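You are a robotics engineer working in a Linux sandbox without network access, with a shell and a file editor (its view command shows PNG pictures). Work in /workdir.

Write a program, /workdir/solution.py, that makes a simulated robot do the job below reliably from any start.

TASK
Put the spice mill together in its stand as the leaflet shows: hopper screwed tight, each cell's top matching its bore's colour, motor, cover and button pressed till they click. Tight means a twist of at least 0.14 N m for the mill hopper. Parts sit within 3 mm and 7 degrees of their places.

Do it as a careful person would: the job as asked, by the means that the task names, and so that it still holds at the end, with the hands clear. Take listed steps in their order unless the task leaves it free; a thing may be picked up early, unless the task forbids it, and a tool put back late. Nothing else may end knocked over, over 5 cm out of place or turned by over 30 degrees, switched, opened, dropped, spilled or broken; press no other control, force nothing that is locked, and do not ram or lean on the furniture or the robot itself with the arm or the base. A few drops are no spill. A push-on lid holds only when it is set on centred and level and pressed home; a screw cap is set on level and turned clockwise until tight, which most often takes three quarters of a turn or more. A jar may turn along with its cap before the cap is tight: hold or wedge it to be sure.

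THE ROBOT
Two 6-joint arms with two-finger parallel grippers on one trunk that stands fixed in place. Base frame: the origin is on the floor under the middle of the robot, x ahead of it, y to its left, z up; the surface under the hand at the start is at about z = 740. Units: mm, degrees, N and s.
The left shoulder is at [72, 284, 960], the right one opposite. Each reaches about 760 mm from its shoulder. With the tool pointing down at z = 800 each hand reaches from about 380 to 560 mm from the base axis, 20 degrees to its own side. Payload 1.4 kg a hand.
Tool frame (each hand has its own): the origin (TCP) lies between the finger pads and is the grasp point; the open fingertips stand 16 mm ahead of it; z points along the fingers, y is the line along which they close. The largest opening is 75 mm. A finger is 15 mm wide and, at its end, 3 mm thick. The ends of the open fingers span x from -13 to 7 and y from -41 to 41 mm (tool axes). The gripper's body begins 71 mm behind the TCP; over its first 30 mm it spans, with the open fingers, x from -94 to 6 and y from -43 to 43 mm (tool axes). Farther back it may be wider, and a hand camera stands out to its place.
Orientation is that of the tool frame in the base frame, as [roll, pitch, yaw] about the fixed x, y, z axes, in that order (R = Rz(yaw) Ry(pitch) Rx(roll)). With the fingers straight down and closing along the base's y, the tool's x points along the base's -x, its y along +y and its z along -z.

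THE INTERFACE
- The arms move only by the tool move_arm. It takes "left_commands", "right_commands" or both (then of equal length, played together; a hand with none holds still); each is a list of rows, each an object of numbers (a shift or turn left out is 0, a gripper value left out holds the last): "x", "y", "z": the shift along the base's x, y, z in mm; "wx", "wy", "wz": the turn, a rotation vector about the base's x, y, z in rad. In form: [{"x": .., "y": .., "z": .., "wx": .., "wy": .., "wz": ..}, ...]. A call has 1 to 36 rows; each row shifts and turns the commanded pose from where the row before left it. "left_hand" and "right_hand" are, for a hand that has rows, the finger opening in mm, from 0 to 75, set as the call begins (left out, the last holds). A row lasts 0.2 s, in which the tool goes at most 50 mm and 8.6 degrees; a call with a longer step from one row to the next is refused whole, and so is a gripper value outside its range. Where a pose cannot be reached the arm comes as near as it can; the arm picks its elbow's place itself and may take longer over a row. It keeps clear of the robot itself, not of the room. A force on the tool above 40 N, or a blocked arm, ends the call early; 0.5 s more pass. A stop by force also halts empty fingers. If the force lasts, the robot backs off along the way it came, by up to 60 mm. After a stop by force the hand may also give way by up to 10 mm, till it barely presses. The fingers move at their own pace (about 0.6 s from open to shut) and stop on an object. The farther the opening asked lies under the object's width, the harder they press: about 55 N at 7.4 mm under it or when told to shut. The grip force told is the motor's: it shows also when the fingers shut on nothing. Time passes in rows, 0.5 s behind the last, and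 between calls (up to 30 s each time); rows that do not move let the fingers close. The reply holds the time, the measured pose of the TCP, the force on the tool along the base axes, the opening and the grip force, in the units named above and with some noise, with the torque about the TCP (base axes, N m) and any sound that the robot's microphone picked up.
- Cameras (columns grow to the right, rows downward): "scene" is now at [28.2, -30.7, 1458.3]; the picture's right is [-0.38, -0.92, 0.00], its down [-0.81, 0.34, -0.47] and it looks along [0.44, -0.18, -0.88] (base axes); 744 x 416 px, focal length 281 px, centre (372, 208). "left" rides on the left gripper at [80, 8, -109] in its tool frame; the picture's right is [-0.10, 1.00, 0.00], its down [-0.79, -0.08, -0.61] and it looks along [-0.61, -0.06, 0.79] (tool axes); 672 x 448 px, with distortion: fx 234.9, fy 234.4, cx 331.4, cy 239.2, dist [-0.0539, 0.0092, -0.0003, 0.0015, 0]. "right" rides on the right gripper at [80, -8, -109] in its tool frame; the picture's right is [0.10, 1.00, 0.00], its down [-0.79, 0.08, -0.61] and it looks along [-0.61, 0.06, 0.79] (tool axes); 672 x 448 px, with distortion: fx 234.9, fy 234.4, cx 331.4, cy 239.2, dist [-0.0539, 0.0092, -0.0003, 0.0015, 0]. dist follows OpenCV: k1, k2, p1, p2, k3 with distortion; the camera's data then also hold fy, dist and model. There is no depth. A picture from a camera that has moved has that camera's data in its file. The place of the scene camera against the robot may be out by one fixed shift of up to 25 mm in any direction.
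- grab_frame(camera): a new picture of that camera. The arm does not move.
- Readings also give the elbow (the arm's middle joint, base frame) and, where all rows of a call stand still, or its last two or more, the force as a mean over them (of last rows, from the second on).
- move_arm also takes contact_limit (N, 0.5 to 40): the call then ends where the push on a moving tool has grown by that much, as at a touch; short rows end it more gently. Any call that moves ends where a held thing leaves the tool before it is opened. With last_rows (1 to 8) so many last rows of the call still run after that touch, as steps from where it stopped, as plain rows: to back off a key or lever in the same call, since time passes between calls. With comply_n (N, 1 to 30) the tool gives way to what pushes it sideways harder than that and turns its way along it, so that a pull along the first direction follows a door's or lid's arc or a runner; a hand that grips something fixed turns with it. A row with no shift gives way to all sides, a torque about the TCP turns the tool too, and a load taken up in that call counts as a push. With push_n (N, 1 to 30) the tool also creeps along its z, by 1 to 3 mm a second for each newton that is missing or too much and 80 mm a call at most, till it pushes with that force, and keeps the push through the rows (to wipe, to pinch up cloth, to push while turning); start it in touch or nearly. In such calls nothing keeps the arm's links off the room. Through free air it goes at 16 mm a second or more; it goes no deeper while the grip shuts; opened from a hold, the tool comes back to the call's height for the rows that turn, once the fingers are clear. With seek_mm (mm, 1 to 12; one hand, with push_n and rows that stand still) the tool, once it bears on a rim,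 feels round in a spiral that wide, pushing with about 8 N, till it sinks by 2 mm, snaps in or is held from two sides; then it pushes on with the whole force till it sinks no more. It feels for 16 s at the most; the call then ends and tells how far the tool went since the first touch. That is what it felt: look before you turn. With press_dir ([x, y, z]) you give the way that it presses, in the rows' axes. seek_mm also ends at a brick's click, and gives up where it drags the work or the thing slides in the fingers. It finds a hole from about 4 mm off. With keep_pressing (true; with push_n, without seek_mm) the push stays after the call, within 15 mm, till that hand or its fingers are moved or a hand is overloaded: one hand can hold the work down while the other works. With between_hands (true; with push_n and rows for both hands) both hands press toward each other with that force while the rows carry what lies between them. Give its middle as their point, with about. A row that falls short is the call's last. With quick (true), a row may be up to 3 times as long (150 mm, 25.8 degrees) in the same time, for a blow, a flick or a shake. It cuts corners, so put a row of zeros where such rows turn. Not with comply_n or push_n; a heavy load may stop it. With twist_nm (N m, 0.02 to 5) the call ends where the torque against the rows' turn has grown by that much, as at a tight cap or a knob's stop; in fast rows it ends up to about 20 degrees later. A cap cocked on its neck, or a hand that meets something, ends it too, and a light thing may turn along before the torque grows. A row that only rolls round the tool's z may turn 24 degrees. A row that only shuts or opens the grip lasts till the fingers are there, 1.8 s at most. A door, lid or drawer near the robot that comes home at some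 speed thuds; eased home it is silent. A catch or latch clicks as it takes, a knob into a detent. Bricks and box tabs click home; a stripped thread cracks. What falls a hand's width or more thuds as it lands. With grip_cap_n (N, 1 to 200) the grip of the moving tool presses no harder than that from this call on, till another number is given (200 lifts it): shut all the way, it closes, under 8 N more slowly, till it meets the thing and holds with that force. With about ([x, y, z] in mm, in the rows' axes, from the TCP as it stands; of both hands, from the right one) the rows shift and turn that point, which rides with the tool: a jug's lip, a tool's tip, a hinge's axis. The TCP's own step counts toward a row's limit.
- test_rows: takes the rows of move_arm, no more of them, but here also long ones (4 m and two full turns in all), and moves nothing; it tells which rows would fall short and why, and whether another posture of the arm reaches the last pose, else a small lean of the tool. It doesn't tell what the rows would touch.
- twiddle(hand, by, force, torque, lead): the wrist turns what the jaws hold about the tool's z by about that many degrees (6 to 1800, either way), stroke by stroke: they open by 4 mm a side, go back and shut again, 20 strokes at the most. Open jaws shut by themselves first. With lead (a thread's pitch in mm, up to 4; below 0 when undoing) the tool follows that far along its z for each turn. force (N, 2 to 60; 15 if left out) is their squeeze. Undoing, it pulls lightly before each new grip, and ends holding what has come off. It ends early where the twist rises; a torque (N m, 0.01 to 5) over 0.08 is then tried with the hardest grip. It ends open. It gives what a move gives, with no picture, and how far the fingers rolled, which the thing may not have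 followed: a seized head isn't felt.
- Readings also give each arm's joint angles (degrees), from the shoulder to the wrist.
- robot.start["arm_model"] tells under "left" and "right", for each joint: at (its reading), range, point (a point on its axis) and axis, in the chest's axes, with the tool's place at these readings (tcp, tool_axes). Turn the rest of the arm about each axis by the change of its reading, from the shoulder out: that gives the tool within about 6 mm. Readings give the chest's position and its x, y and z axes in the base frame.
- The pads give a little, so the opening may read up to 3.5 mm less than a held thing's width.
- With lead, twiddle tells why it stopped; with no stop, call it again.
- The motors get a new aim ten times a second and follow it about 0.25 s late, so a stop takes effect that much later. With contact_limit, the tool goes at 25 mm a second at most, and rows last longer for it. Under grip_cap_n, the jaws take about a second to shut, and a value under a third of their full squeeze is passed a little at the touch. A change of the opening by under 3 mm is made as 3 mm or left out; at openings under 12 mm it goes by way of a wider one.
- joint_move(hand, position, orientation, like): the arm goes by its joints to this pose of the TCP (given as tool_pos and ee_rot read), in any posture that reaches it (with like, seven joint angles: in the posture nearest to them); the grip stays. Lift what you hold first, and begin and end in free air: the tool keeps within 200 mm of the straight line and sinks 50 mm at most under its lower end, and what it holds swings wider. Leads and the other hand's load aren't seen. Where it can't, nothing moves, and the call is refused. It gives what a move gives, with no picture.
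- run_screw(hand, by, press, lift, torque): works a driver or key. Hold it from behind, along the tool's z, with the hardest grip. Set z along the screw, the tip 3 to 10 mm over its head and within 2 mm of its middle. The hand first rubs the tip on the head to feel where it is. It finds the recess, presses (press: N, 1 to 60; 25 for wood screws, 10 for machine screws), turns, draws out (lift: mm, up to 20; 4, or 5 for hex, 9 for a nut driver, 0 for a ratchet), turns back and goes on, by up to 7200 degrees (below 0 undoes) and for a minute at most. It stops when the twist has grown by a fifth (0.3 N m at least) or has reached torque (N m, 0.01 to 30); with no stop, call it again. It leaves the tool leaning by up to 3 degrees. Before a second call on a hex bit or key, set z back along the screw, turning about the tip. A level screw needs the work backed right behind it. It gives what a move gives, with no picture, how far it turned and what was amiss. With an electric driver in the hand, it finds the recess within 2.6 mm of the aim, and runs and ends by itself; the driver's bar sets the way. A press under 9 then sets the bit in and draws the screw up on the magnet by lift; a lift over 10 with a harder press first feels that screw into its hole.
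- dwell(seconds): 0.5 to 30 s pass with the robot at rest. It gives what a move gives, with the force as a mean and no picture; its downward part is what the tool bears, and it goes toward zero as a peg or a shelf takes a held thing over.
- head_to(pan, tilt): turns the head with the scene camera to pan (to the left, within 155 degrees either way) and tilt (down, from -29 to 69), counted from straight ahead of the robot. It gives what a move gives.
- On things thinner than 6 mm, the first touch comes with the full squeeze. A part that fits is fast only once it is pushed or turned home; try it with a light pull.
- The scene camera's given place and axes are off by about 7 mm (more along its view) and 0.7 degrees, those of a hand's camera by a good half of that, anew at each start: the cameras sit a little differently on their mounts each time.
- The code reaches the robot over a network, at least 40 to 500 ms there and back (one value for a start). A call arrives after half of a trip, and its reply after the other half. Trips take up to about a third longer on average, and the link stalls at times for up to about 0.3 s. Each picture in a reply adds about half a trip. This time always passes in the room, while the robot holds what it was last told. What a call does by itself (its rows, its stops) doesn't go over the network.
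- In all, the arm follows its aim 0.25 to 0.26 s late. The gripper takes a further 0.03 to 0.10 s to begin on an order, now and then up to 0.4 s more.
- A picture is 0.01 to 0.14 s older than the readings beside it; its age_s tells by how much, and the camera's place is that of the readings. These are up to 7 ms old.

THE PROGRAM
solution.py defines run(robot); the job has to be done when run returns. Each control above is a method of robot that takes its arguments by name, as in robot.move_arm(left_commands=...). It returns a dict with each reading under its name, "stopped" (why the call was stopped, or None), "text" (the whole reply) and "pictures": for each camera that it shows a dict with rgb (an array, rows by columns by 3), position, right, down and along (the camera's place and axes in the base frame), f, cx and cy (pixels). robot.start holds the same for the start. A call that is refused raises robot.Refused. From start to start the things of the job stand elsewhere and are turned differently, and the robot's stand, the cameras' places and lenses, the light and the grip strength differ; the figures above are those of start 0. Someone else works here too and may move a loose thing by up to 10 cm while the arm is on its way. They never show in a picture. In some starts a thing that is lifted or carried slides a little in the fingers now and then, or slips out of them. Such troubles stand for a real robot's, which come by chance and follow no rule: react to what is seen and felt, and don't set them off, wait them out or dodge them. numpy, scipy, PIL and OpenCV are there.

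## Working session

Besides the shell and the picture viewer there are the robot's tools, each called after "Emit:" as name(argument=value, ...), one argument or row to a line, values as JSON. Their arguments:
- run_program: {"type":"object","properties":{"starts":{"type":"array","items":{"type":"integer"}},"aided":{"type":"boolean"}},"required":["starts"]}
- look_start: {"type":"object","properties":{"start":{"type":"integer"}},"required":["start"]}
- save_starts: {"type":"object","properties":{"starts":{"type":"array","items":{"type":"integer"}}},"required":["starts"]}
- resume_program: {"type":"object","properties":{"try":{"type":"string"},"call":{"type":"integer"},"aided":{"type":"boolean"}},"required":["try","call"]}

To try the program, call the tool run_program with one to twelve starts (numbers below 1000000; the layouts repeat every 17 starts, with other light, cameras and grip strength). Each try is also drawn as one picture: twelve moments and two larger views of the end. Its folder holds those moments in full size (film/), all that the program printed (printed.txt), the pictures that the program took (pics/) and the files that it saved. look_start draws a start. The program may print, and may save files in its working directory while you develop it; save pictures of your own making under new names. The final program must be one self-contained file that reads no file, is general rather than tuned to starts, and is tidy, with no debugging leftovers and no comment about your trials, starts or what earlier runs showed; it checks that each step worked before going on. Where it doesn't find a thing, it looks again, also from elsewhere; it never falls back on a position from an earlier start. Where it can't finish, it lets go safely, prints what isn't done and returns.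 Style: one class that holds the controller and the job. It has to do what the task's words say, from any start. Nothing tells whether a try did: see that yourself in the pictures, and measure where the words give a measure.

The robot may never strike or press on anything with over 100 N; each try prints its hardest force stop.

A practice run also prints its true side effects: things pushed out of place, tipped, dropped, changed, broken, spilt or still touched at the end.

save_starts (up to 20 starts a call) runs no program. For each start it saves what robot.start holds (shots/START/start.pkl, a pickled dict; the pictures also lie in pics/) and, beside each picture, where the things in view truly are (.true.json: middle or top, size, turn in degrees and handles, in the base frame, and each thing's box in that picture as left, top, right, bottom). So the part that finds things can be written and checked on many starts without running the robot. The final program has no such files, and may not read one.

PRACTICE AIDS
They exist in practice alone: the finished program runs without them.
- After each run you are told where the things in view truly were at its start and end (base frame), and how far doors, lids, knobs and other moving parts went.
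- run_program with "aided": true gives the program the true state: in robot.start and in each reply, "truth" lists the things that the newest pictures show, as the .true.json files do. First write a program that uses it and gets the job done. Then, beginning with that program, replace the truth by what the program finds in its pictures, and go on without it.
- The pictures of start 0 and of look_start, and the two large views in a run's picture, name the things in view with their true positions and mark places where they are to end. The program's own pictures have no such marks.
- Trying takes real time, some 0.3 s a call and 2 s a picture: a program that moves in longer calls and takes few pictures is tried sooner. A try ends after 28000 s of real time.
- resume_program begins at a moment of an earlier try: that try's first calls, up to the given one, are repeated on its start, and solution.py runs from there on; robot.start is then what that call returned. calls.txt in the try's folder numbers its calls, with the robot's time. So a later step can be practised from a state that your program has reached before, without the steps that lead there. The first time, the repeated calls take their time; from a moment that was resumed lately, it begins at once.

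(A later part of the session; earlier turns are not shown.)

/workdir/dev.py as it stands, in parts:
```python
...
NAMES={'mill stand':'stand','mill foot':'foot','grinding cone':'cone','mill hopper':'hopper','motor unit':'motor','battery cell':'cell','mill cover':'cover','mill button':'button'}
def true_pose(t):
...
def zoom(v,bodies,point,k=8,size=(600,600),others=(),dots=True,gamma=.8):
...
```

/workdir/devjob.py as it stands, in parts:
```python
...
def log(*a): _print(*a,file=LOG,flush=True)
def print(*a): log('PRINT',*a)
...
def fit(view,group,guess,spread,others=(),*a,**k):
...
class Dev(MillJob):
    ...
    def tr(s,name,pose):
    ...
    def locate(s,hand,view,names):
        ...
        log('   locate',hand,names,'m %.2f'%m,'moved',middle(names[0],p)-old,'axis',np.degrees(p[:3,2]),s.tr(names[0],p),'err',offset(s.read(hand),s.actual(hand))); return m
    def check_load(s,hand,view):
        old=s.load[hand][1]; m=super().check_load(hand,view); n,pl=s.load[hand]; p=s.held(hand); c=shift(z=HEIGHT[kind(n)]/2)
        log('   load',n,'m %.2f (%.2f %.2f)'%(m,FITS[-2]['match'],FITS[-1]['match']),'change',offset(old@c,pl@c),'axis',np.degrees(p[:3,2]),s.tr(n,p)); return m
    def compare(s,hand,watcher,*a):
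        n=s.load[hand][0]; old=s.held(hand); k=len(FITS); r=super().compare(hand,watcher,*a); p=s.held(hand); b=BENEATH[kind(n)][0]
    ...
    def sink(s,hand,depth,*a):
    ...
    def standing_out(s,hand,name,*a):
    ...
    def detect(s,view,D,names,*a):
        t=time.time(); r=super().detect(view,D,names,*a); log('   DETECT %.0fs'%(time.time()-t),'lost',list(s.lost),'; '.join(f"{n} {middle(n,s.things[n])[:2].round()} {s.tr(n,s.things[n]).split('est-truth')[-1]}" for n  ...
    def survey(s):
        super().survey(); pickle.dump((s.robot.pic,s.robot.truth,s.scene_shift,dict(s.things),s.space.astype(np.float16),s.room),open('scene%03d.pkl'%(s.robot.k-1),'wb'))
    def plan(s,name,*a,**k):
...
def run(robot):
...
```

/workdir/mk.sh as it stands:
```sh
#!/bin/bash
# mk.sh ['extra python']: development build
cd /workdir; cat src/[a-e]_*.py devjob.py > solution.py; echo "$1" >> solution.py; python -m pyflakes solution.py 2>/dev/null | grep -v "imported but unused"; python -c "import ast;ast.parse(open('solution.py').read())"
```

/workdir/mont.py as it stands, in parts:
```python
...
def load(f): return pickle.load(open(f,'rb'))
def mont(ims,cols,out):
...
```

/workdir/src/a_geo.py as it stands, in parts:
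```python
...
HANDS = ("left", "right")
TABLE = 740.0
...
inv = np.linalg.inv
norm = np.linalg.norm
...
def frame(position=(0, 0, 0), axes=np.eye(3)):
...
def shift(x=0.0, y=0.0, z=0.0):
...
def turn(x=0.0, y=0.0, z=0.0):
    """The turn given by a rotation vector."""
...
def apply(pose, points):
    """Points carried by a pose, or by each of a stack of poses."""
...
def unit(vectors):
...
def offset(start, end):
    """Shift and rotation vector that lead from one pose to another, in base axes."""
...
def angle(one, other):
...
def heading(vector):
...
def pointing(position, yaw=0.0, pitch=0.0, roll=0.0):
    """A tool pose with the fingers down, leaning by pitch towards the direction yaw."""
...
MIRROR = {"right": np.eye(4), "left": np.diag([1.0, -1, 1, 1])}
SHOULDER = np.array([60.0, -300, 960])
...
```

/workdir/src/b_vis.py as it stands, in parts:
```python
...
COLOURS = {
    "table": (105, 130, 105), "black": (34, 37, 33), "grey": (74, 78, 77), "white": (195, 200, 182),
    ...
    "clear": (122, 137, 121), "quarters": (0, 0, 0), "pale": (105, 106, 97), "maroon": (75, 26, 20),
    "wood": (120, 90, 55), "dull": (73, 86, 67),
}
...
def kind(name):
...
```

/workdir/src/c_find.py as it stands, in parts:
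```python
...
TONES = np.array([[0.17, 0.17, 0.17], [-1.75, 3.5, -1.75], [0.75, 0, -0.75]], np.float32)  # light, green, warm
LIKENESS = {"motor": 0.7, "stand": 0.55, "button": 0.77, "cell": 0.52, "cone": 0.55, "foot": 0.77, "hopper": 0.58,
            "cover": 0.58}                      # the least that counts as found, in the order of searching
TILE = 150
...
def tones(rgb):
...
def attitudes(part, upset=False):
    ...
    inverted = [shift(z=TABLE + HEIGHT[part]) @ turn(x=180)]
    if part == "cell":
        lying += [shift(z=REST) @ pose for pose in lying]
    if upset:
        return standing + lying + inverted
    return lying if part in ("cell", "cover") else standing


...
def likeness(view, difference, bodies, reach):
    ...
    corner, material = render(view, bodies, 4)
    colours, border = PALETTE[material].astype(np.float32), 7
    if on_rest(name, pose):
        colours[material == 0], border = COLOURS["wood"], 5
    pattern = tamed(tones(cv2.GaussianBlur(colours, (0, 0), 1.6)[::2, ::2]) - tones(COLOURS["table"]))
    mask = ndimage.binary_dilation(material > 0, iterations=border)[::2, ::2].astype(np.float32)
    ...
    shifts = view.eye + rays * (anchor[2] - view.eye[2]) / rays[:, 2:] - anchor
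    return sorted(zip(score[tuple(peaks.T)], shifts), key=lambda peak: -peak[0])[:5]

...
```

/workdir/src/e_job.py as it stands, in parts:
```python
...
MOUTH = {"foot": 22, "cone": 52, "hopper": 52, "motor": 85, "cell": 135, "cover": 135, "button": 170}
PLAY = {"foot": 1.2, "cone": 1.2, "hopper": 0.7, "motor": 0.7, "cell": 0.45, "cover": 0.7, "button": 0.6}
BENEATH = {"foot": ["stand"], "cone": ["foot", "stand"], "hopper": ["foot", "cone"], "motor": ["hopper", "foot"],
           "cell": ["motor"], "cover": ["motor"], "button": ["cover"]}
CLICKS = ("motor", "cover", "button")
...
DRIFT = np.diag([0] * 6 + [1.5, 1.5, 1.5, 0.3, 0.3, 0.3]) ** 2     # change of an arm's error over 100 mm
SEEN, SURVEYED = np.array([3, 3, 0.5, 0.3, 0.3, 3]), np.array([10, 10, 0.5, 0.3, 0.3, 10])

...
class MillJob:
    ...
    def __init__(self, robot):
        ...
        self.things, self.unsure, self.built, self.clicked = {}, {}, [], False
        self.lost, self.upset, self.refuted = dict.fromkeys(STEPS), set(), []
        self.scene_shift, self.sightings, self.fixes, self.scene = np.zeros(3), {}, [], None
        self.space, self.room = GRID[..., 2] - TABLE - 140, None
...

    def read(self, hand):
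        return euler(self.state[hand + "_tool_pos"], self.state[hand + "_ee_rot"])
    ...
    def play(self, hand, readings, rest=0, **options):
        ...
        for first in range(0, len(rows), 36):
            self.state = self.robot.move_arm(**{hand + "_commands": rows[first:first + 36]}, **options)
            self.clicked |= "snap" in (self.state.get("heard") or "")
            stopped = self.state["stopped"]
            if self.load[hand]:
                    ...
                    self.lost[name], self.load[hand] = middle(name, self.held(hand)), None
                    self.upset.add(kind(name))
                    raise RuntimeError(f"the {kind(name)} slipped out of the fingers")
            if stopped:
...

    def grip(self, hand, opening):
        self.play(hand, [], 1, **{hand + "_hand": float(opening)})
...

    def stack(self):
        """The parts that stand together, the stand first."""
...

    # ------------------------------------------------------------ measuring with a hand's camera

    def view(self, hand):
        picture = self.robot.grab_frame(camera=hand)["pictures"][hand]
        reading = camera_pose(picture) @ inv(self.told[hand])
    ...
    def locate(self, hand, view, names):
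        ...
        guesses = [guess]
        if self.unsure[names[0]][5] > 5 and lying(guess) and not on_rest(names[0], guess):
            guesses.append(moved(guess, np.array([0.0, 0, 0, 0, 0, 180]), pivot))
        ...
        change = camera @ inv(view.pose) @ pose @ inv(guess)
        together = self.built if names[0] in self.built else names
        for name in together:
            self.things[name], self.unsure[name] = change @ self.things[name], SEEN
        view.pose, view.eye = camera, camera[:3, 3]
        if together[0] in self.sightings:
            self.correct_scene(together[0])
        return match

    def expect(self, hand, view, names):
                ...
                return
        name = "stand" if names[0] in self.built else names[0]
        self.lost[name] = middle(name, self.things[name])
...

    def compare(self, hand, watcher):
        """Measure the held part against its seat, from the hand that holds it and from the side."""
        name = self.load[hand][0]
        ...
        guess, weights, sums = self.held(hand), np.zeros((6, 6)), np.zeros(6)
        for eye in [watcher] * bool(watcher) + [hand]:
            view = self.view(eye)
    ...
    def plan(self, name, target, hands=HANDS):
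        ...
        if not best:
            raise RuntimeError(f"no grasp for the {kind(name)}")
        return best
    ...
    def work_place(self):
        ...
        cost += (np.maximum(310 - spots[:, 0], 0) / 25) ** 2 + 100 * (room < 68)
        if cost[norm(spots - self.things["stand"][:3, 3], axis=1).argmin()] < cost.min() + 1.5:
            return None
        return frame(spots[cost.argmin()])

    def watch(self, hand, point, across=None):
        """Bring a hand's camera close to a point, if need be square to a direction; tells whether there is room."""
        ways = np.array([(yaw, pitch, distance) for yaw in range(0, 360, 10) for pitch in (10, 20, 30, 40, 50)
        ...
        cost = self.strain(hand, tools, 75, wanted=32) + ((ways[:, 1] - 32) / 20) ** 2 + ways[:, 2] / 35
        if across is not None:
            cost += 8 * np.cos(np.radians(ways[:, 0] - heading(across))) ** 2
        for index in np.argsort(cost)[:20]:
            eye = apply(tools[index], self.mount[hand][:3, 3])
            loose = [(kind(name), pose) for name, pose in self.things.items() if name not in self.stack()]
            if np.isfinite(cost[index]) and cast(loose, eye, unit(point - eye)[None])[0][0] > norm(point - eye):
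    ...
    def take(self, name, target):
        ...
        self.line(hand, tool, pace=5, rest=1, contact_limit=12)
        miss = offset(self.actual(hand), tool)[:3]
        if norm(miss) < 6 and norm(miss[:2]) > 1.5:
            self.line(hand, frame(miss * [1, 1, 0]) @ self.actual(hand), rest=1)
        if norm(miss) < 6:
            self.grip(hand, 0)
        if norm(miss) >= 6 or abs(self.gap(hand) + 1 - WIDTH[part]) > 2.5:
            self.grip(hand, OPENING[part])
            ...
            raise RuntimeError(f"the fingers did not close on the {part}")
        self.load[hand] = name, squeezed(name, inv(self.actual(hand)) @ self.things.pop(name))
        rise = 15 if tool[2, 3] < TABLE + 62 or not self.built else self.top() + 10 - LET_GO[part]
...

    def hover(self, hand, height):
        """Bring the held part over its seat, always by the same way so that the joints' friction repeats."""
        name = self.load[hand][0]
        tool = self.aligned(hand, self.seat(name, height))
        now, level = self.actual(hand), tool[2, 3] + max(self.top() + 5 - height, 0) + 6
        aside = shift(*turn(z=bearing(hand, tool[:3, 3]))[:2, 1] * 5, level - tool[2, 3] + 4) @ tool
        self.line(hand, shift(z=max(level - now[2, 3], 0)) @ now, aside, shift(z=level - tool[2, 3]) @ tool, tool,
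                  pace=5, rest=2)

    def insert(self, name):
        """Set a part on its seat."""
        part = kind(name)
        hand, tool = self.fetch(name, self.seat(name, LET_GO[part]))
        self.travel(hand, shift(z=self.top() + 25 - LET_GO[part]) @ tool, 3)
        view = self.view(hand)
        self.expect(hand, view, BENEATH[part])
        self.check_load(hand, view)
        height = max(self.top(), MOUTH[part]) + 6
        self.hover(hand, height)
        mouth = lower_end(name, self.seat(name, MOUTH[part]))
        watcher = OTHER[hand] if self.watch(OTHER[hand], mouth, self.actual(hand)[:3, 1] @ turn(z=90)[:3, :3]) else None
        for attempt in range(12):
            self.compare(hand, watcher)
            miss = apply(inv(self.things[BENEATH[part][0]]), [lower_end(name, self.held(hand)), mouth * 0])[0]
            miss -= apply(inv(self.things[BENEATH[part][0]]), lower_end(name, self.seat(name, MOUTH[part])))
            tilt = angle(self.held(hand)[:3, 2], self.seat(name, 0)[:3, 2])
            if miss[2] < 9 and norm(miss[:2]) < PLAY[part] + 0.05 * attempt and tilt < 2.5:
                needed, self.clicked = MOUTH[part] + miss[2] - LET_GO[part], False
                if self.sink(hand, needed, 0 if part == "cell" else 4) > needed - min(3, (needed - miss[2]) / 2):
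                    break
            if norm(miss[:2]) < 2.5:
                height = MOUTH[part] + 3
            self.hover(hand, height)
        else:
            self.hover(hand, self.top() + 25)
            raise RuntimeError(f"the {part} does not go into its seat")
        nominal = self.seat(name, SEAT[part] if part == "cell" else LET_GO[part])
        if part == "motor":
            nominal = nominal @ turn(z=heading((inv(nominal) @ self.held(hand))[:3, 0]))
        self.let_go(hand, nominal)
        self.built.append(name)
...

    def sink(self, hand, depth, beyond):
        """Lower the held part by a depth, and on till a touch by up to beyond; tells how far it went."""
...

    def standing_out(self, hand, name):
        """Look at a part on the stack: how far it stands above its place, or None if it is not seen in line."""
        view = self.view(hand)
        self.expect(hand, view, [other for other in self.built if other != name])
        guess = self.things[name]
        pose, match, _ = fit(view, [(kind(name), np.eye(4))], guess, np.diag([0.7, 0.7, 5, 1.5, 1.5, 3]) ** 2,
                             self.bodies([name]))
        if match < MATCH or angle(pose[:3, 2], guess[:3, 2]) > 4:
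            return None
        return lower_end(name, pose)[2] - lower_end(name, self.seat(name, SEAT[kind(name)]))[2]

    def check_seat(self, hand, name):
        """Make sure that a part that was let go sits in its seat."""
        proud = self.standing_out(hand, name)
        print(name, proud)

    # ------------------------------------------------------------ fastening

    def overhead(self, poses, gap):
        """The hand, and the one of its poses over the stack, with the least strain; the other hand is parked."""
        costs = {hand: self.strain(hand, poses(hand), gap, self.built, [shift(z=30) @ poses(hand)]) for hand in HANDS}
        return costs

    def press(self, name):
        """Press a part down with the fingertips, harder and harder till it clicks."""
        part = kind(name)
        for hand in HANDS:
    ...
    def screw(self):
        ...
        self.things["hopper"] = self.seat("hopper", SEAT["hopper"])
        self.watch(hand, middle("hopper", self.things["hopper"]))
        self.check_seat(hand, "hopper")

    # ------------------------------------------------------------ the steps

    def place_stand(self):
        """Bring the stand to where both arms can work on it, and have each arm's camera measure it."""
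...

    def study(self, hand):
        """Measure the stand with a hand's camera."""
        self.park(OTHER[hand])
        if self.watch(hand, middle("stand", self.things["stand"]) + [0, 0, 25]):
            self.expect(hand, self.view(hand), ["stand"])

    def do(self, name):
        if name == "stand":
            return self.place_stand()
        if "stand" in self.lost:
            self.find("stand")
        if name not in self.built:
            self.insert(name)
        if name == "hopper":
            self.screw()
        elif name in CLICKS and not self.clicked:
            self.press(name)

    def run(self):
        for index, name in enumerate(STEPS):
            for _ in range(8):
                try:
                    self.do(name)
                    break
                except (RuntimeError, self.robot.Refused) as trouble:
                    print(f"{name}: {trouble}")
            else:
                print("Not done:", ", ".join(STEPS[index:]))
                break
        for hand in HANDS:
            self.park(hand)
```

```bash
cd /workdir && cp -r src old/src_v2 && python - <<'E'
import re
s=open('src/c_find.py').read()
s=s.replace('''            "cover": 0.58}                      # the least that counts as found, in the order of searching''','''            "cover": 0.58}                      # the least that counts as found''')
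s=s.replace('''    if part == "cell":
        lying += [shift(z=REST) @ pose for pose in lying]
    if upset:
        return standing + lying + inverted
    return lying if part in ("cell", "cover") else standing
''','''    if part == "cell":
        return [shift(z=REST) @ pose for pose in lying] + (standing + lying + inverted) * upset
    if upset:
        return standing + lying + inverted
    return lying if part == "cover" else standing
''')
open('src/c_find.py','w').write(s)

s=open('src/e_job.py').read()
def between(a,b,new):
    global s
    i=s.index(a); j=s.index(b,i); s=s[:i]+new+s[j:]
def rep(a,b):
    global s
    assert s.count(a)==1,(s.count(a),a); s=s.replace(a,b)
rep('''PLAY = {"foot": 1.2, "cone": 1.2, "hopper": 0.7, "motor": 0.7, "cell": 0.45, "cover": 0.7, "button": 0.6}
BENEATH = {"foot": ["stand"], "cone": ["foot", "stand"], "hopper": ["foot", "cone"], "motor": ["hopper", "foot"],
           "cell": ["motor"], "cover": ["motor"], "button": ["cover"]}''','''PLAY = {"foot": 1.3, "cone": 1.3, "hopper": 0.9, "motor": 1.0, "cell": 0.7, "cover": 0.9, "button": 0.8}
BENEATH = {"foot": ["stand"], "cone": ["foot", "stand"], "hopper": ["foot", "cone", "stand"],
           "motor": ["hopper", "foot", "cone", "stand"], "cell": ["motor"], "cover": ["motor"], "button": ["cover"]}''')
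rep('''        self.lost, self.upset, self.refuted = dict.fromkeys(STEPS), set(), []
''','''        self.lost, self.refuted = dict.fromkeys(STEPS), []
''')
rep('''self.fixes, self.scene = np.zeros(3), {}, [], None''','''self.fixes, self.scene = np.zeros(3), {}, [], None''')
rep('''            self.state = self.robot.move_arm(**{hand + "_commands": rows[first:first + 36]}, **options)
            self.clicked |= "snap" in (self.state.get("heard") or "")
''','''            self.state = self.listen(self.robot.move_arm(**{hand + "_commands": rows[first:first + 36]}, **options))
''')
rep('''                    self.upset.add(kind(name))
                    raise RuntimeError(f"the {kind(name)} slipped''','''                    raise RuntimeError(f"the {kind(name)} slipped''')
rep('''    def read(self, hand):''','''    def listen(self, reply):
        self.clicked |= "snap" in (reply.get("heard") or "")
        return reply

    def picture(self, camera):
        return self.listen(self.robot.grab_frame(camera=camera))["pictures"][camera]

    def read(self, hand):''')
rep('''        picture = self.robot.grab_frame(camera=hand)["pictures"][hand]''','''        picture = self.picture(hand)''')
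rep('''    def grip(self, hand, opening):''','''    def settle(self, hand, tool, within):
        """Repeat a small move till the tool has come to rest right over a pose."""
        for _ in range(5):
            if norm(offset(self.actual(hand), tool)[:2]) > within:
                self.line(hand, tool)

    def grip(self, hand, opening):''')
between('    def stack(self):','    # ------------------------------------------------------------ measuring with','''    def with_part(self, name):
        """A part and all that stands on it."""
        return self.built if name in self.built else [name]

    def group(self, name):
        return [(kind(other), inv(self.things[name]) @ self.things[other] if other != name else np.eye(4))
                for other in self.with_part(name)]

    def put(self, name, pose, doubt):
        """Note where a part, with all that stands on it, has been found."""
        for other, (_, place) in zip(self.with_part(name), self.group(name)):
            self.things[other], self.unsure[other] = pose @ place, doubt
        self.lost.pop(name, None)
        self.sightings.pop(name, None)

    def lose(self, name):
        """Note that a part is not where it was thought to be."""
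        self.lost[name] = middle(name, self.things[name])
        self.sightings.pop(name, None)
        if name not in self.built:
            del self.things[name]

    def cover(self, view, name, margin):
        """The pixels of a part and of all that stands on it."""
        return np.any([silhouette(view, other, self.things[other], margin) for other in self.with_part(name)], 0)

    def candidates(self, view, difference, name):
        """Poses in which a view may show a part, with their merits."""
        part, group = kind(name), self.group(name)
        if name not in self.lost:
            pose = self.things[name]
            return [(score, frame(way) @ pose) for score, way in likeness(view, difference, [(part, pose)], 12)]
        last = self.lost[name]
        poses = attitudes("motor" if len(group) > 4 else part, last is not None and part != "stand")
        hits = []
        for score, pose in search(view, difference, group, poses):
            centre = middle(part, pose)
            score -= 0.15 * sum(what == part and norm(centre - where) < 25 for what, where in self.refuted)
            hits.append((score - (0 if last is None else max(norm((centre - last)[:2]) - 120, 0) / 3000), pose))
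        return hits

    def detect(self, view, difference, names):
        """Search a view for parts, the likeliest first; those found are wiped from the difference."""
        hits, known = [], {}
        for name in names:
            key = kind(name) if name in self.lost else name, name in self.lost and self.lost[name] is None
            known[key] = known[key] if key in known else self.candidates(view, difference, name)
            hits += [(score, name, pose) for score, pose in known[key] if score > LIKENESS[kind(name)]]
        missing, claimed = list(names), np.zeros(view.blind.shape, bool)
        for _, name, pose in sorted(hits, key=lambda hit: -hit[0]):
            mask = silhouette(view, name, pose, 1)
            if name in missing and mask.any() and claimed[mask].mean() < 0.35:
                missing.remove(name)
                self.put(name, pose, SURVEYED)
                claimed |= self.cover(view, name, 1)
                if not view.lens.any():
                    self.sightings[name] = view.eye - self.scene_shift, unit(middle(name, pose) - view.eye)
        difference[claimed] = 0
        for name in missing:
            if name not in self.lost:
                self.lose(name)

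    def survey(self, wanted):
        """With the arms out of the way, find the parts on the table and chart what else stands there."""
        for hand in HANDS:
            self.park(hand)
        picture = self.picture("scene")
        view = make_view(picture, frame(self.scene_shift) @ camera_pose(picture))
        difference, bare = contrast(view)
        self.scene = picture, difference.copy(), bare
        if self.built and "stand" not in self.lost:
            difference[self.cover(view, "stand", 1)] = 0
        self.detect(view, difference, [name for name, pose in self.things.items()
                                       if name not in self.built and middle(name, pose)[2] < TABLE + 42])
        self.detect(view, difference, [name for name, last in self.lost.items() if last is None or name == wanted])
        self.redraw()

    def redraw(self):
        """Chart all that the last survey showed and that is no part of the mill."""
        picture, difference, free = self.scene
        view = make_view(picture, frame(self.scene_shift) @ camera_pose(picture))
        for name in self.things:
            if name not in self.lost:
                free |= silhouette(view, name, self.things[name], 3)
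        self.space, self.room = chart(view, difference, free)

    def correct_scene(self, name):
        """Use a part that a hand has just measured to learn where the scene camera truly is."""
        eye, ray = self.sightings.pop(name)
        self.fixes.append((np.eye(3) - np.outer(ray, ray), middle(name, self.things[name]) - eye))
        for _ in range(3):
            weights = [1 / (1 + (norm(across @ (way - self.scene_shift)) / 12) ** 2) for across, way in self.fixes]
            self.scene_shift = np.linalg.solve(
                0.01 * np.eye(3) + sum(weight * across for weight, (across, _) in zip(weights, self.fixes)),
                sum(weight * across @ way for weight, (across, way) in zip(weights, self.fixes)))
        for other, (eye, ray) in self.sightings.items():
            start, centre = eye + self.scene_shift, middle(other, self.things[other])
            way = start + ray * (centre[2] - start[2]) / ray[2] - centre
            for member in self.with_part(other):
                self.things[member] = frame(way) @ self.things[member]
        self.redraw()

    def find(self, name):
        """Look for a part that is not where it was: from the head, then with the hands from several places."""
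        self.survey(name)
        last = self.lost.get(name)
        stations = [(hand, MIRROR[hand] @ shift(*SHOULDER[:2]) @ turn(z=yaw) @ pointing((340, 0, 990), 0, 5)
                     @ MIRROR[hand]) for yaw in (25, 55, -10, -40) for hand in HANDS]
        if last is not None:
            stations.sort(key=lambda station: norm(apply(station[1], [-100, 0, 240]) - last))
        for hand, tool in stations:
            if name not in self.lost:
                return
            self.park(OTHER[hand])
            self.travel(hand, tool, 4)
            view = self.view(hand)
            small = halved(view)
            difference = contrast(small)[0]
            for other, pose in self.things.items():
                if other not in self.lost and sees(small, middle(other, pose)):
                    difference[silhouette(small, other, pose, 1)] = 0
            self.detect(small, difference, [name])
            if name not in self.lost and self.locate(hand, view, self.with_part(name)) < MATCH + 0.1:
                self.lose(name)
                self.lost[name] = last
            self.redraw()
        if name in self.lost:
            self.lost[name] = np.array([450.0, 0, TABLE]) if last is None else last
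            raise RuntimeError(f"the {kind(name)} is nowhere to be seen")

''')
rep('''        if self.unsure[names[0]][5] > 5 and lying(guess) and not on_rest(names[0], guess):''','''        if self.unsure[names[0]][5] > 5 and lying(guess):''')
rep('''        together = self.built if names[0] in self.built else names
        for name in together:
            self.things[name], self.unsure[name] = change @ self.things[name], SEEN
        view.pose, view.eye = camera, camera[:3, 3]
        if together[0] in self.sightings:
            self.correct_scene(together[0])
''','''        together = self.with_part(names[0])
        for name in together:
            self.things[name] = change @ self.things[name]
            self.unsure[name] = SEEN if norm(pivot - view.eye) < 300 else SURVEYED
        view.pose, view.eye = camera, camera[:3, 3]
        if together[0] in self.sightings:
            self.correct_scene(together[0])
''')
between('        name = "stand" if names[0] in self.built else names[0]','    def check_load','''        self.refute(self.with_part(names[0])[0], "is not where it was")

    def refute(self, name, reason):
        """Give up what was believed about a part's place."""
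        self.refuted.append((kind(name), middle(name, self.things[name])))
        self.lose(name)
        raise RuntimeError(f"the {kind(name)} {reason}")

''')
rep('''            raise RuntimeError(f"no grasp for the {kind(name)}")''','''            self.refute(name, "can't be grasped where it seems to be")''')
rep('''if name not in self.stack()]''','''if name not in self.built + ["stand"]]''')
rep('''        self.load[hand] = name, squeezed(name, inv(self.actual(hand)) @ self.things.pop(name))''','''        self.load[hand] = name, squeezed(name, inv(self.actual(hand)) @ self.things.pop(name))''')
rep('''        miss = offset(self.actual(hand), tool)[:3]
        if norm(miss) < 6 and norm(miss[:2]) > 1.5:
            self.line(hand, frame(miss * [1, 1, 0]) @ self.actual(hand), rest=1)
        if norm(miss) < 6:
            self.grip(hand, 0)
''','''        miss = offset(self.actual(hand), tool)[:3]
        if norm(miss) < 6:
            self.settle(hand, shift(z=max(-miss[2], 0)) @ tool, 1.3)
            self.grip(hand, 0)
''')
between('    def hover(self','    def sink(self','''    def hover(self, hand, height):
        """Bring the held part over its seat, with its lower end at a height."""
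        now, tool = self.actual(hand), self.aligned(hand, self.seat(self.load[hand][0], height))
        rise = tool[2, 3] - now[2, 3]
        if abs(rise) > 4:
            self.line(hand, shift(z=rise) @ now if rise > 0 else shift(z=-rise) @ tool, tool, pace=5)
        else:
            self.line(hand, tool, pace=5)
        self.settle(hand, tool, 0.5)

    def insert(self, name):
        """Set a part on its seat; gives the hands whose cameras then look at it."""
        part = kind(name)
        hand, tool = self.fetch(name, self.seat(name, LET_GO[part]))
        self.travel(hand, shift(z=self.top() + 25 - LET_GO[part]) @ tool, 3)
        view = self.view(hand)
        self.expect(hand, view, BENEATH[part])
        self.check_load(hand, view)
        height = max(self.top(), MOUTH[part]) + 6
        self.hover(hand, height)
        eyes = [hand]
        if self.watch(OTHER[hand], lower_end(name, self.seat(name, MOUTH[part])), self.actual(hand)[:3, 1]):
            eyes.insert(0, OTHER[hand])
        for attempt in range(12):
            self.compare(hand, eyes)
            mouth = self.seat(name, MOUTH[part])
            miss = lower_end(name, self.held(hand)) - lower_end(name, mouth)
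            tilt = angle(self.held(hand)[:3, 2], mouth[:3, 2])
            if miss[2] < 9 and norm(miss[:2]) < PLAY[part] + 0.08 * attempt and tilt < 2.5:
                needed, self.clicked = MOUTH[part] + miss[2] - LET_GO[part], False
                if self.sink(hand, needed, 0 if part == "cell" else 4) > needed - min(3, (needed - miss[2]) / 2):
                    break
            if norm(miss[:2]) < 2.5:
                height = MOUTH[part] + 4
            self.hover(hand, height)
        else:
            self.hover(hand, self.top() + 25)
            raise RuntimeError(f"the {part} does not go into its seat")
        pose = self.seat(name, SEAT[part] if part == "cell" else LET_GO[part])
        if part == "motor":
            pose = pose @ turn(z=heading((inv(pose) @ self.held(hand))[:3, 0]))
        self.let_go(hand, pose)
        self.built.append(name)
        return eyes

''')
rep('''    def compare(self, hand, watcher):
        """Measure the held part against its seat, from the hand that holds it and from the side."""''','''    def compare(self, hand, eyes):
        """Measure the held part against its seat with the cameras of these hands, the holding one last."""''')
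rep("        for eye in [watcher] * bool(watcher) + [hand]:","        for eye in eyes:")
rep("cost += 8 * np.cos(np.radians(ways[:, 0] - heading(across))) ** 2","cost += 8 * np.sin(np.radians(ways[:, 0] - heading(along))) ** 2")
rep('''    def watch(self, hand, point, across=None):
        """Bring a hand's camera close to a point, if need be square to a direction; tells whether there is room."""''','''    def watch(self, hand, point, along=None):
        """Bring a hand's camera close to a point, if given along a direction; tells whether there is room."""''')
rep("        if across is not None:","        if along is not None:")
between('    def standing_out(self','    def press(self','''    def standing_out(self, hand, name):
        """Look at a part on the stack: how far it stands above its place, or None if it is not seen in line."""
        view = self.view(hand)
        self.expect(hand, view, [other for other in self.built if other != name])
        guess = self.things[name]
        pose, match, _ = fit(view, [(kind(name), np.eye(4))], guess, np.diag([0.7, 0.7, 5, 1.5, 1.5, 3]) ** 2,
                             self.bodies([name]))
        if match < MATCH or angle(pose[:3, 2], guess[:3, 2]) > 4:
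            return None
        return lower_end(name, pose)[2] - lower_end(name, self.seat(name, SEAT[kind(name)]))[2]

    def check_seat(self, name, eyes):
        """Make sure that a part that was let go sits in its seat; else it counts as loose again."""
        part = kind(name)
        allowed = 2.5 + (0 if part == "cell" else LET_GO[part] - SEAT[part])
        for hand in eyes:
            proud = self.standing_out(hand, name)
            if proud is not None and proud < allowed:
                return
        self.built.remove(name)
        self.unsure[name] = ASKEW
        raise RuntimeError(f"the {part} does not sit in its seat")

    # ------------------------------------------------------------ fastening

''')
rep("SEEN, SURVEYED = np.array([3, 3, 0.5, 0.3, 0.3, 3]), np.array([10, 10, 0.5, 0.3, 0.3, 10])","""# How unsure the pose of a part is, in shift and turn.
SEEN = np.array([3, 3, 0.5, 0.3, 0.3, 3])
SURVEYED = np.array([10, 10, 0.5, 0.3, 0.3, 10])
ASKEW = np.array([6, 6, 8, 10, 10, 5])""")
rep('''        self.watch(hand, middle("hopper", self.things["hopper"]))
        self.check_seat(hand, "hopper")
''','''        self.watch(hand, middle("hopper", self.things["hopper"]))
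        proud = self.standing_out(hand, "hopper")
        if proud is None or proud > 2.5:
            raise RuntimeError("the hopper is not screwed home")
''')
between('    def place_stand(self','    def run(self','''    def study(self, hand):
        """Measure the stand with a hand's camera."""
        self.park(OTHER[hand])
        if self.watch(hand, middle("stand", self.things["stand"]) + [0, 0, 25]):
            self.expect(hand, self.view(hand), ["stand"])

    def place_stand(self):
        """Bring the stand to where both arms can work on it, and have each arm's camera measure it."""
        if "stand" in self.sightings:
            self.unsure["stand"] = SURVEYED * [2.2, 2.2, 1, 1, 1, 1]
            self.study("left" if self.things["stand"][1, 3] > 0 else "right")
        target = self.work_place()
        if target is not None:
            hand, tool = self.fetch("stand", target)
            self.set_down(hand, tool)
            self.expect(hand, self.view(hand), ["stand"])
        for hand in HANDS:
            self.study(hand)
        self.built.append("stand")

    def do(self, name):
        if "stand" in self.lost:
            self.find("stand")
        elif name not in [*self.lost, *self.built] and not any(self.load.values()):
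            self.survey(name)
        if name == "stand":
            return self.place_stand()
        if name not in self.built:
            self.check_seat(name, self.insert(name))
        if name == "hopper":
            self.screw()
        elif name in CLICKS and not self.clicked:
            self.press(name)

''')
rep('''        if cost[norm(spots - self.things["stand"][:3, 3], axis=1).argmin()] < cost.min() + 1.5:
            return None
''','''        if "stand" in self.things:
            if cost[norm(spots - self.things["stand"][:3, 3], axis=1).argmin()] < cost.min() + 1.5:
                return None
''')
open('src/e_job.py','w').write(s)

s=open('devjob.py').read()
rep("def compare(s,hand,watcher,*a):","def compare(s,hand,watcher,*a):")
rep('''    def survey(s):
        super().survey();''','''    def survey(s,w):
        super().survey(w);''')
rep('''log('   DETECT %.0fs'%(time.time()-t),'lost',list(s.lost),'; '.join(f"{n} {middle(n,s.things[n])[:2].round()} {s.tr(n,s.things[n]).split('est-truth')[-1]}" for n in names if n in s.things)); return r''','''log('   DETECT %.0fs'%(time.time()-t),'hand' if view.lens.any() else 'scene','lost',list(s.lost),'; '.join(f"{n} {middle(n,s.things[n])[:2].round()} {s.tr(n,s.things[n]).split('est-truth')[-1]}" for n in names if n in s.things)) if names else 0; return r''')
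open('devjob.py','w').write(s)
s=open('ls.py').read()
rep('''out+=' D'+re.search(r'lost (\\[.*?\\])',l).group(1).replace(' ','') if not l.startswith('DETECT 0s') else ' d\'''','''t=(' D' if ' scene ' in l else ' d')+re.search(r'lost (\\[.*?\\])',l).group(1).replace(' ',''); out+='' if t==' D[]' or out.endswith(t) else t''')
open('ls.py','w').write(s)
E
./mk.sh; cat > tmp/sv2.py <<'E'
exec(open('dev.py').read())
class R:
    Refused=ValueError
for s,p,C,T in load('tmp/sdata.pkl')[int(sys.argv[1]):int(sys.argv[2])]:
    j=MillJob.__new__(MillJob); j.things={};j.unsure={};j.built=[];j.lost=dict.fromkeys(STEPS);j.refuted=[];j.sightings={};j.scene_shift=np.zeros(3)
    v=make_view(p,C); D,bare=contrast(v); t0=time.time(); j.detect(v,D,list(STEPS)); o=[]
    for n in STEPS:
        Q=[q for m,q in T if m==kind(n)]
        if n not in j.things: o.append(f'{n}:none({len(Q)})'); continue
        P=j.things[n]; t=min(Q,key=lambda t:norm(middle(n,t)-middle(n,P))) if Q else np.eye(4); d=norm(middle(n,P)-middle(n,t))
        if d>12: o.append(f'{n}:wrong{middle(n,P)[:2].round()}({len(Q)})')
        elif angle(P[:3,2],t[:3,2])>20: o.append(f'{n}:{angle(P[:3,2],t[:3,2]):.0f}°')
    print(s,'%.0fs'%(time.time()-t0),' '.join(o),flush=True)
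E
(OMP_NUM_THREADS=1 python tmp/sv2.py 0 17 > tmp/o1 &  OMP_NUM_THREADS=1 python tmp/sv2.py 17 34 > tmp/o2; wait); cat tmp/o1 tmp/o2
```

```text
10 14s cone:none(1) cell0:none(4) cell1:none(4) cell2:none(4) cell3:none(4)
8 14s cover:180°
1 16s hopper:none(1)
15 14s cover:174°
0 13s cell0:none(4) cell1:none(4) cell2:none(4) cell3:none(4) cover:176°
1 16s cone:none(1) hopper:none(1) cell3:none(4) cover:none(1)
2 12s 
3 16s hopper:none(1) cell1:none(4) cell2:none(4) cell3:none(4)
4 13s cell3:none(4)
5 14s stand:none(1)
6 16s foot:none(1) cover:none(1) button:none(1)
8 14s foot:none(1) cone:none(1) hopper:none(1) cover:180°
9 13s cone:none(1) hopper:none(1) motor:none(1) cover:none(1) button:none(1)
10 12s foot:none(1) cone:none(1) cell3:none(4)
11 16s cover:178°
12 17s foot:none(1) cone:none(1) hopper:none(1) cell3:none(4) cover:175°
13 14s foot:none(1) cell3:none(4) cover:none(1)
14 18s hopper:none(1) motor:none(1) cover:175°
15 15s hopper:none(1) cover:none(1)
16 14s foot:none(1) cone:none(1) motor:none(1) cover:none(1) button:none(1)
17 16s cover:176°
18 17s hopper:none(1)
19 16s 
20 14s 
21 13s cone:none(1)
22 12s stand:none(1) foot:none(1) cell1:none(4) cell2:none(4) cell3:none(4)
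23 12s foot:none(1) motor:none(1) cover:none(1) button:none(1)
25 16s hopper:none(1) cell1:none(4) cell2:none(4) cell3:none(4)
26 15s foot:none(1) hopper:none(1) motor:none(1) cell3:none(4) cover:none(1)
27 15s foot:none(1) cone:none(1) cover:none(1)
28 15s cone:none(1) hopper:none(1) cell2:none(4) cell3:none(4) cover:wrong[ 145. -609.](1)
29 14s cone:none(1) hopper:none(1) cover:175°
30 17s foot:none(1) cone:none(1) cell1:none(4) cell2:none(4) cell3:none(4) cover:none(1)
31 12s motor:none(1) cell0:none(4) cell1:none(4) cell2:none(4) cell3:none(4) cover:wrong[558. 197.](1)
```

```bash
cd /workdir && cat > tmp/sv3.py <<'E'
exec(open('dev.py').read())
ims=[]
for s,p,C,T in [load('tmp/sdata.pkl')[i] for i in (0,4,7,24,27,33)]:
    v=make_view(p,C); D,bare=contrast(v); Q=[q for m,q in T if m=='cell']
    H=search(v,D,[('cell',np.eye(4))],attitudes('cell'))
    print(s,[(round(float(sc),2),int(min(norm(middle('cell',P)-middle('cell',q)) for q in Q))) for sc,P in H[:6]])
    ims.append(zoom(v,[],np.mean([middle('cell',q) for q in Q],0),4,(400,260)))
mont(ims,3,'tmp/a.png')
E
python tmp/sv3.py
```

```text
10 [(0.51, 3), (0.5, 7), (0.5, 5), (0.47, 3)]
0 [(0.5, 1), (0.49, 2), (0.48, 0), (0.42, 2), (0.35, 660), (0.32, 773)]
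3 [(0.53, 6), (0.49, 6), (0.49, 4), (0.43, 6), (0.39, 592), (0.38, 457)]
21 [(0.68, 5), (0.68, 3), (0.61, 4), (0.57, 5)]
25 [(0.54, 5), (0.52, 3), (0.51, 3), (0.5, 6), (0.35, 468), (0.34, 507)]
31 [(0.49, 5), (0.47, 7), (0.45, 5), (0.39, 6), (0.32, 562), (0.31, 558)]
```

View /workdir/tmp/a.png

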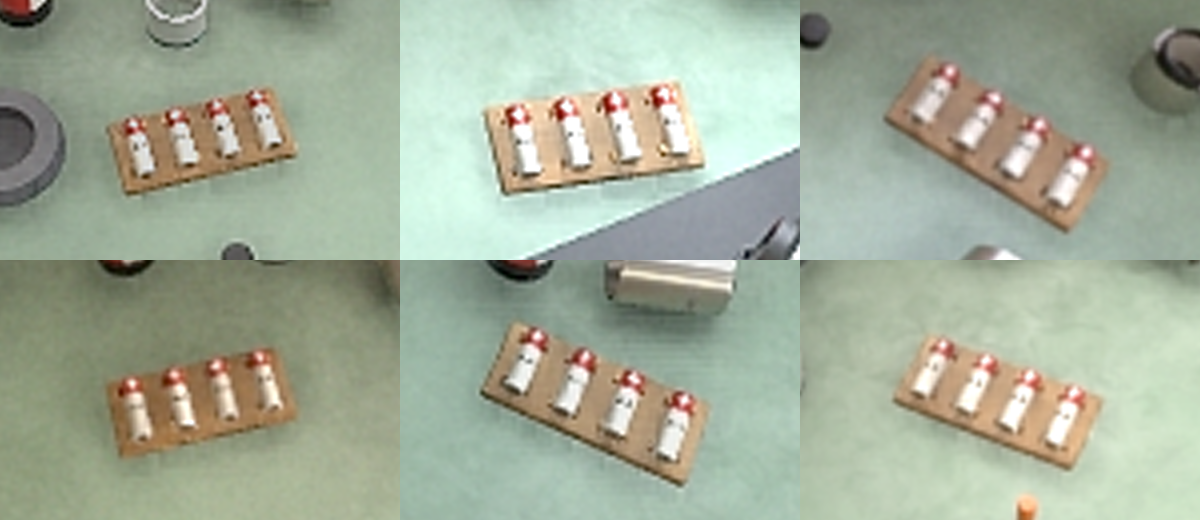

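```bash
cd /workdir && cat > tmp/sv4.py <<'E'
exec(open('dev.py').read())
data=[]
for s,p,C,T in [load('tmp/sdata.pkl')[i] for i in (0,1,2,3,4,7,6,24,27,33,19,20)]:
    v=make_view(p,C); D,bare=contrast(v); Q=[q for m,q in T if m=='cell']; data.append((v,D,Q))
    if len(data)<9:
        q=Q[1]; U=lambda x:D[indices(v,project(v,np.array(x)))].round(2)
        H=likeness(v,D,[('cell',q)],12); q=frame(H[0][1])@q
        print(s,'wood',U((middle('cell',q)*2+middle('cell',Q[2])-middle('cell',Q[1]))/2-[0,0,7]),'white',U(apply(q,[0,0,12])),'red',U(apply(q,[0,0,42])))
f=lambda c:tamed(tones([[c]])-tones(COLOURS['table'])).round(2).ravel()
print(f(COLOURS['wood']),f(COLOURS['white']),f(COLOURS['red']))
def ev(): 
    S=np.array([[([h[0] for h in likeness(v,D,[('cell',q)],12)]+[0])[0] for q in Q] for v,D,Q in data]); return S.mean().round(2),np.sort(S.ravel())[2:5].round(2)
for w in ((120,90,55),(130,100,65),(140,105,65),(115,95,65),(125,105,70),(135,115,80),(110,90,60),(125,110,80)):
    COLOURS['wood']=w; print(w,ev())
E
python tmp/sv4.py
```

```text
10 wood [-0.17 -0.42  0.57  1.07] white [ 0.29 -0.6  -0.01  0.99] red [-0.04 -0.85  0.25  1.22]
8 wood [-0.2  -0.39  0.63  1.11] white [ 0.35 -0.62  0.1   1.06] red [ 0.05 -0.85  0.32  1.24]
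1 wood [-0.02 -0.46  0.5   1.02] white [ 0.43 -0.51  0.09  1.  ] red [ 0.02 -0.89  0.29  1.26]
15 wood [-0.28 -0.45  0.58  1.13] white [ 0.42 -0.59  0.03  1.07] red [ 0.17 -0.83  0.2   1.21]
0 wood [-0.14 -0.45  0.49  1.02] white [ 0.4  -0.53  0.12  1.  ] red [ 0.09 -0.83  0.27  1.22]
3 wood [-0.09 -0.5   0.46  1.02] white [ 0.41 -0.54  0.09  1.02] red [ 0.09 -0.85  0.2   1.21]
2 wood [-0.2  -0.41  0.6   1.1 ] white [ 0.38 -0.63  0.07  1.08] red [ 0.04 -0.87  0.28  1.24]
21 wood [-0.19 -0.43  0.56  1.07] white [ 0.37 -0.65  0.04  1.09] red [ 0.08 -0.87  0.28  1.24]
[-0.16 -0.48  0.61  1.14] [ 0.34 -0.64  0.07  1.07] [-0.1  -0.9   0.37  1.28]
(120, 90, 55) (np.float32(0.59), array([0.46, 0.48, 0.49], dtype=float32))
(130, 100, 65) (np.float32(0.54), array([0.43, 0.44, 0.44], dtype=float32))
(140, 105, 65) (np.float32(0.54), array([0.43, 0.43, 0.44], dtype=float32))
(115, 95, 65) (np.float32(0.57), array([0.46, 0.47, 0.48], dtype=float32))
(125, 105, 70) (np.float32(0.6), array([0.48, 0.51, 0.51], dtype=float32))
(135, 115, 80) (np.float32(0.52), array([0.42, 0.43, 0.44], dtype=float32))
(110, 90, 60) (np.float32(0.6), array([0.5 , 0.5 , 0.51], dtype=float32))
(125, 110, 80) (np.float32(0.5), array([0.41, 0.42, 0.42], dtype=float32))
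```

```bash
cd /workdir && python - <<'E'
s=open('src/c_find.py').read()
s=s.replace('''    colours, border = PALETTE[material].astype(np.float32), 7
    if on_rest(name, pose):
        colours[material == 0], border = COLOURS["wood"], 5
''','''    colours, border, bonus = PALETTE[material].astype(np.float32), 7, 0
    if on_rest(name, pose):
        colours[material == 0], border, bonus = COLOURS["wood"], 5, 0.2
''')
s=s.replace("zip(score[tuple(peaks.T)], shifts)","zip(score[tuple(peaks.T)] + bonus, shifts)").replace('"cell": 0.52','"cell": 0.6')
open('src/c_find.py','w').write(s)
s=open('src/b_vis.py').read()
s=s.replace('"wood": (120, 90, 55)','"wood": (112, 90, 59)')
open('src/b_vis.py','w').write(s)
E
cat > tmp/sv5.py <<'E'
exec(open('dev.py').read())
for run in sys.argv[1:]:
  for d in sorted(glob.glob(f'runs/{run}*')):
    pic,truth,sh,things,space,room=load(sorted(glob.glob(d+'/scene*.pkl'))[0])
    T=[(NAMES[t['name']],true_pose(t)) for t in truth if t['name'] in NAMES]
    v=make_view(pic,camera_pose(pic)); D,bare=contrast(v); out=[]
    H={n:search(v,D,[(n,np.eye(4))],attitudes(n)) for n in LIKENESS}
    off=middle('motor',H['motor'][0][1])-middle('motor',dict(T)['motor'])
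    for n in LIKENESS:
        Q=[q for m,q in T if m==n]; o=[]; k=4 if n=='cell' else 1
        for sc,P in H[n][:k+1]:
            t=min(T,key=lambda t:norm(middle(*t)+off-middle(n,P))); dd=norm(middle(n,P)-middle(*t)-off)
            o.append(f"{sc*100:.0f}"+('x' if dd>25 else t[0][:2] if t[0]!=n else ''))
        out.append(n[:3]+' '+' '.join(o))
    print(d[5:],'; '.join(out),flush=True)
E
python tmp/sv5.py 031 032
```

```text
031_start10 mot 82 56x; sta 90 42co; but 93 44x; cel 81 79 77 71; con 43 39ho; foo 88 72x; hop 73 53x; cov 82mo 76
032_start0 mot 90 49ce; sta 87 34x; but 89 58x; cel 79 77 73 68 53x; con 89 32x; foo 90 57mo; hop 61 47fo; cov 76mo 65
032_start1 mot 86 57ce; sta 93 36co; but 95 53x; cel 83 78 78 76 57x; con 89 37x; foo 83 61x; hop 48x 47; cov 76 68mo
032_start2 mot 89 61x; sta 93 38co; but 95 50x; cel 86 86 84 77 56mo; con 91 42ho; foo 89 74x; hop 75 49x; cov 88 76mo
032_start3 mot 86 62ce; sta 94 34x; but 94 51x; cel 78 75 75 69 63x; con 90 36mo; foo 85 62x; hop 85 44x; cov 69 65mo
032_start4 mot 89 54ce; sta 86 35co; but 94 53x; cel 88 83 78 71 55x; con 91 37x; foo 88 66x; hop 59 43fo; cov 74mo 69
032_start5 mot 88 54ce; sta 94 33x; but 93 56x; cel 93 88 87 80 58x; con 86 34x; foo 82 64x; hop 75 48x; cov 69mo 64
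```

```bash
cd /workdir && ./mk.sh && df -h /workdir | tail -1 && du -sh runs
```

```text
/dev/vda        252G  3.4G   78G   5% /
1.7G	runs
```

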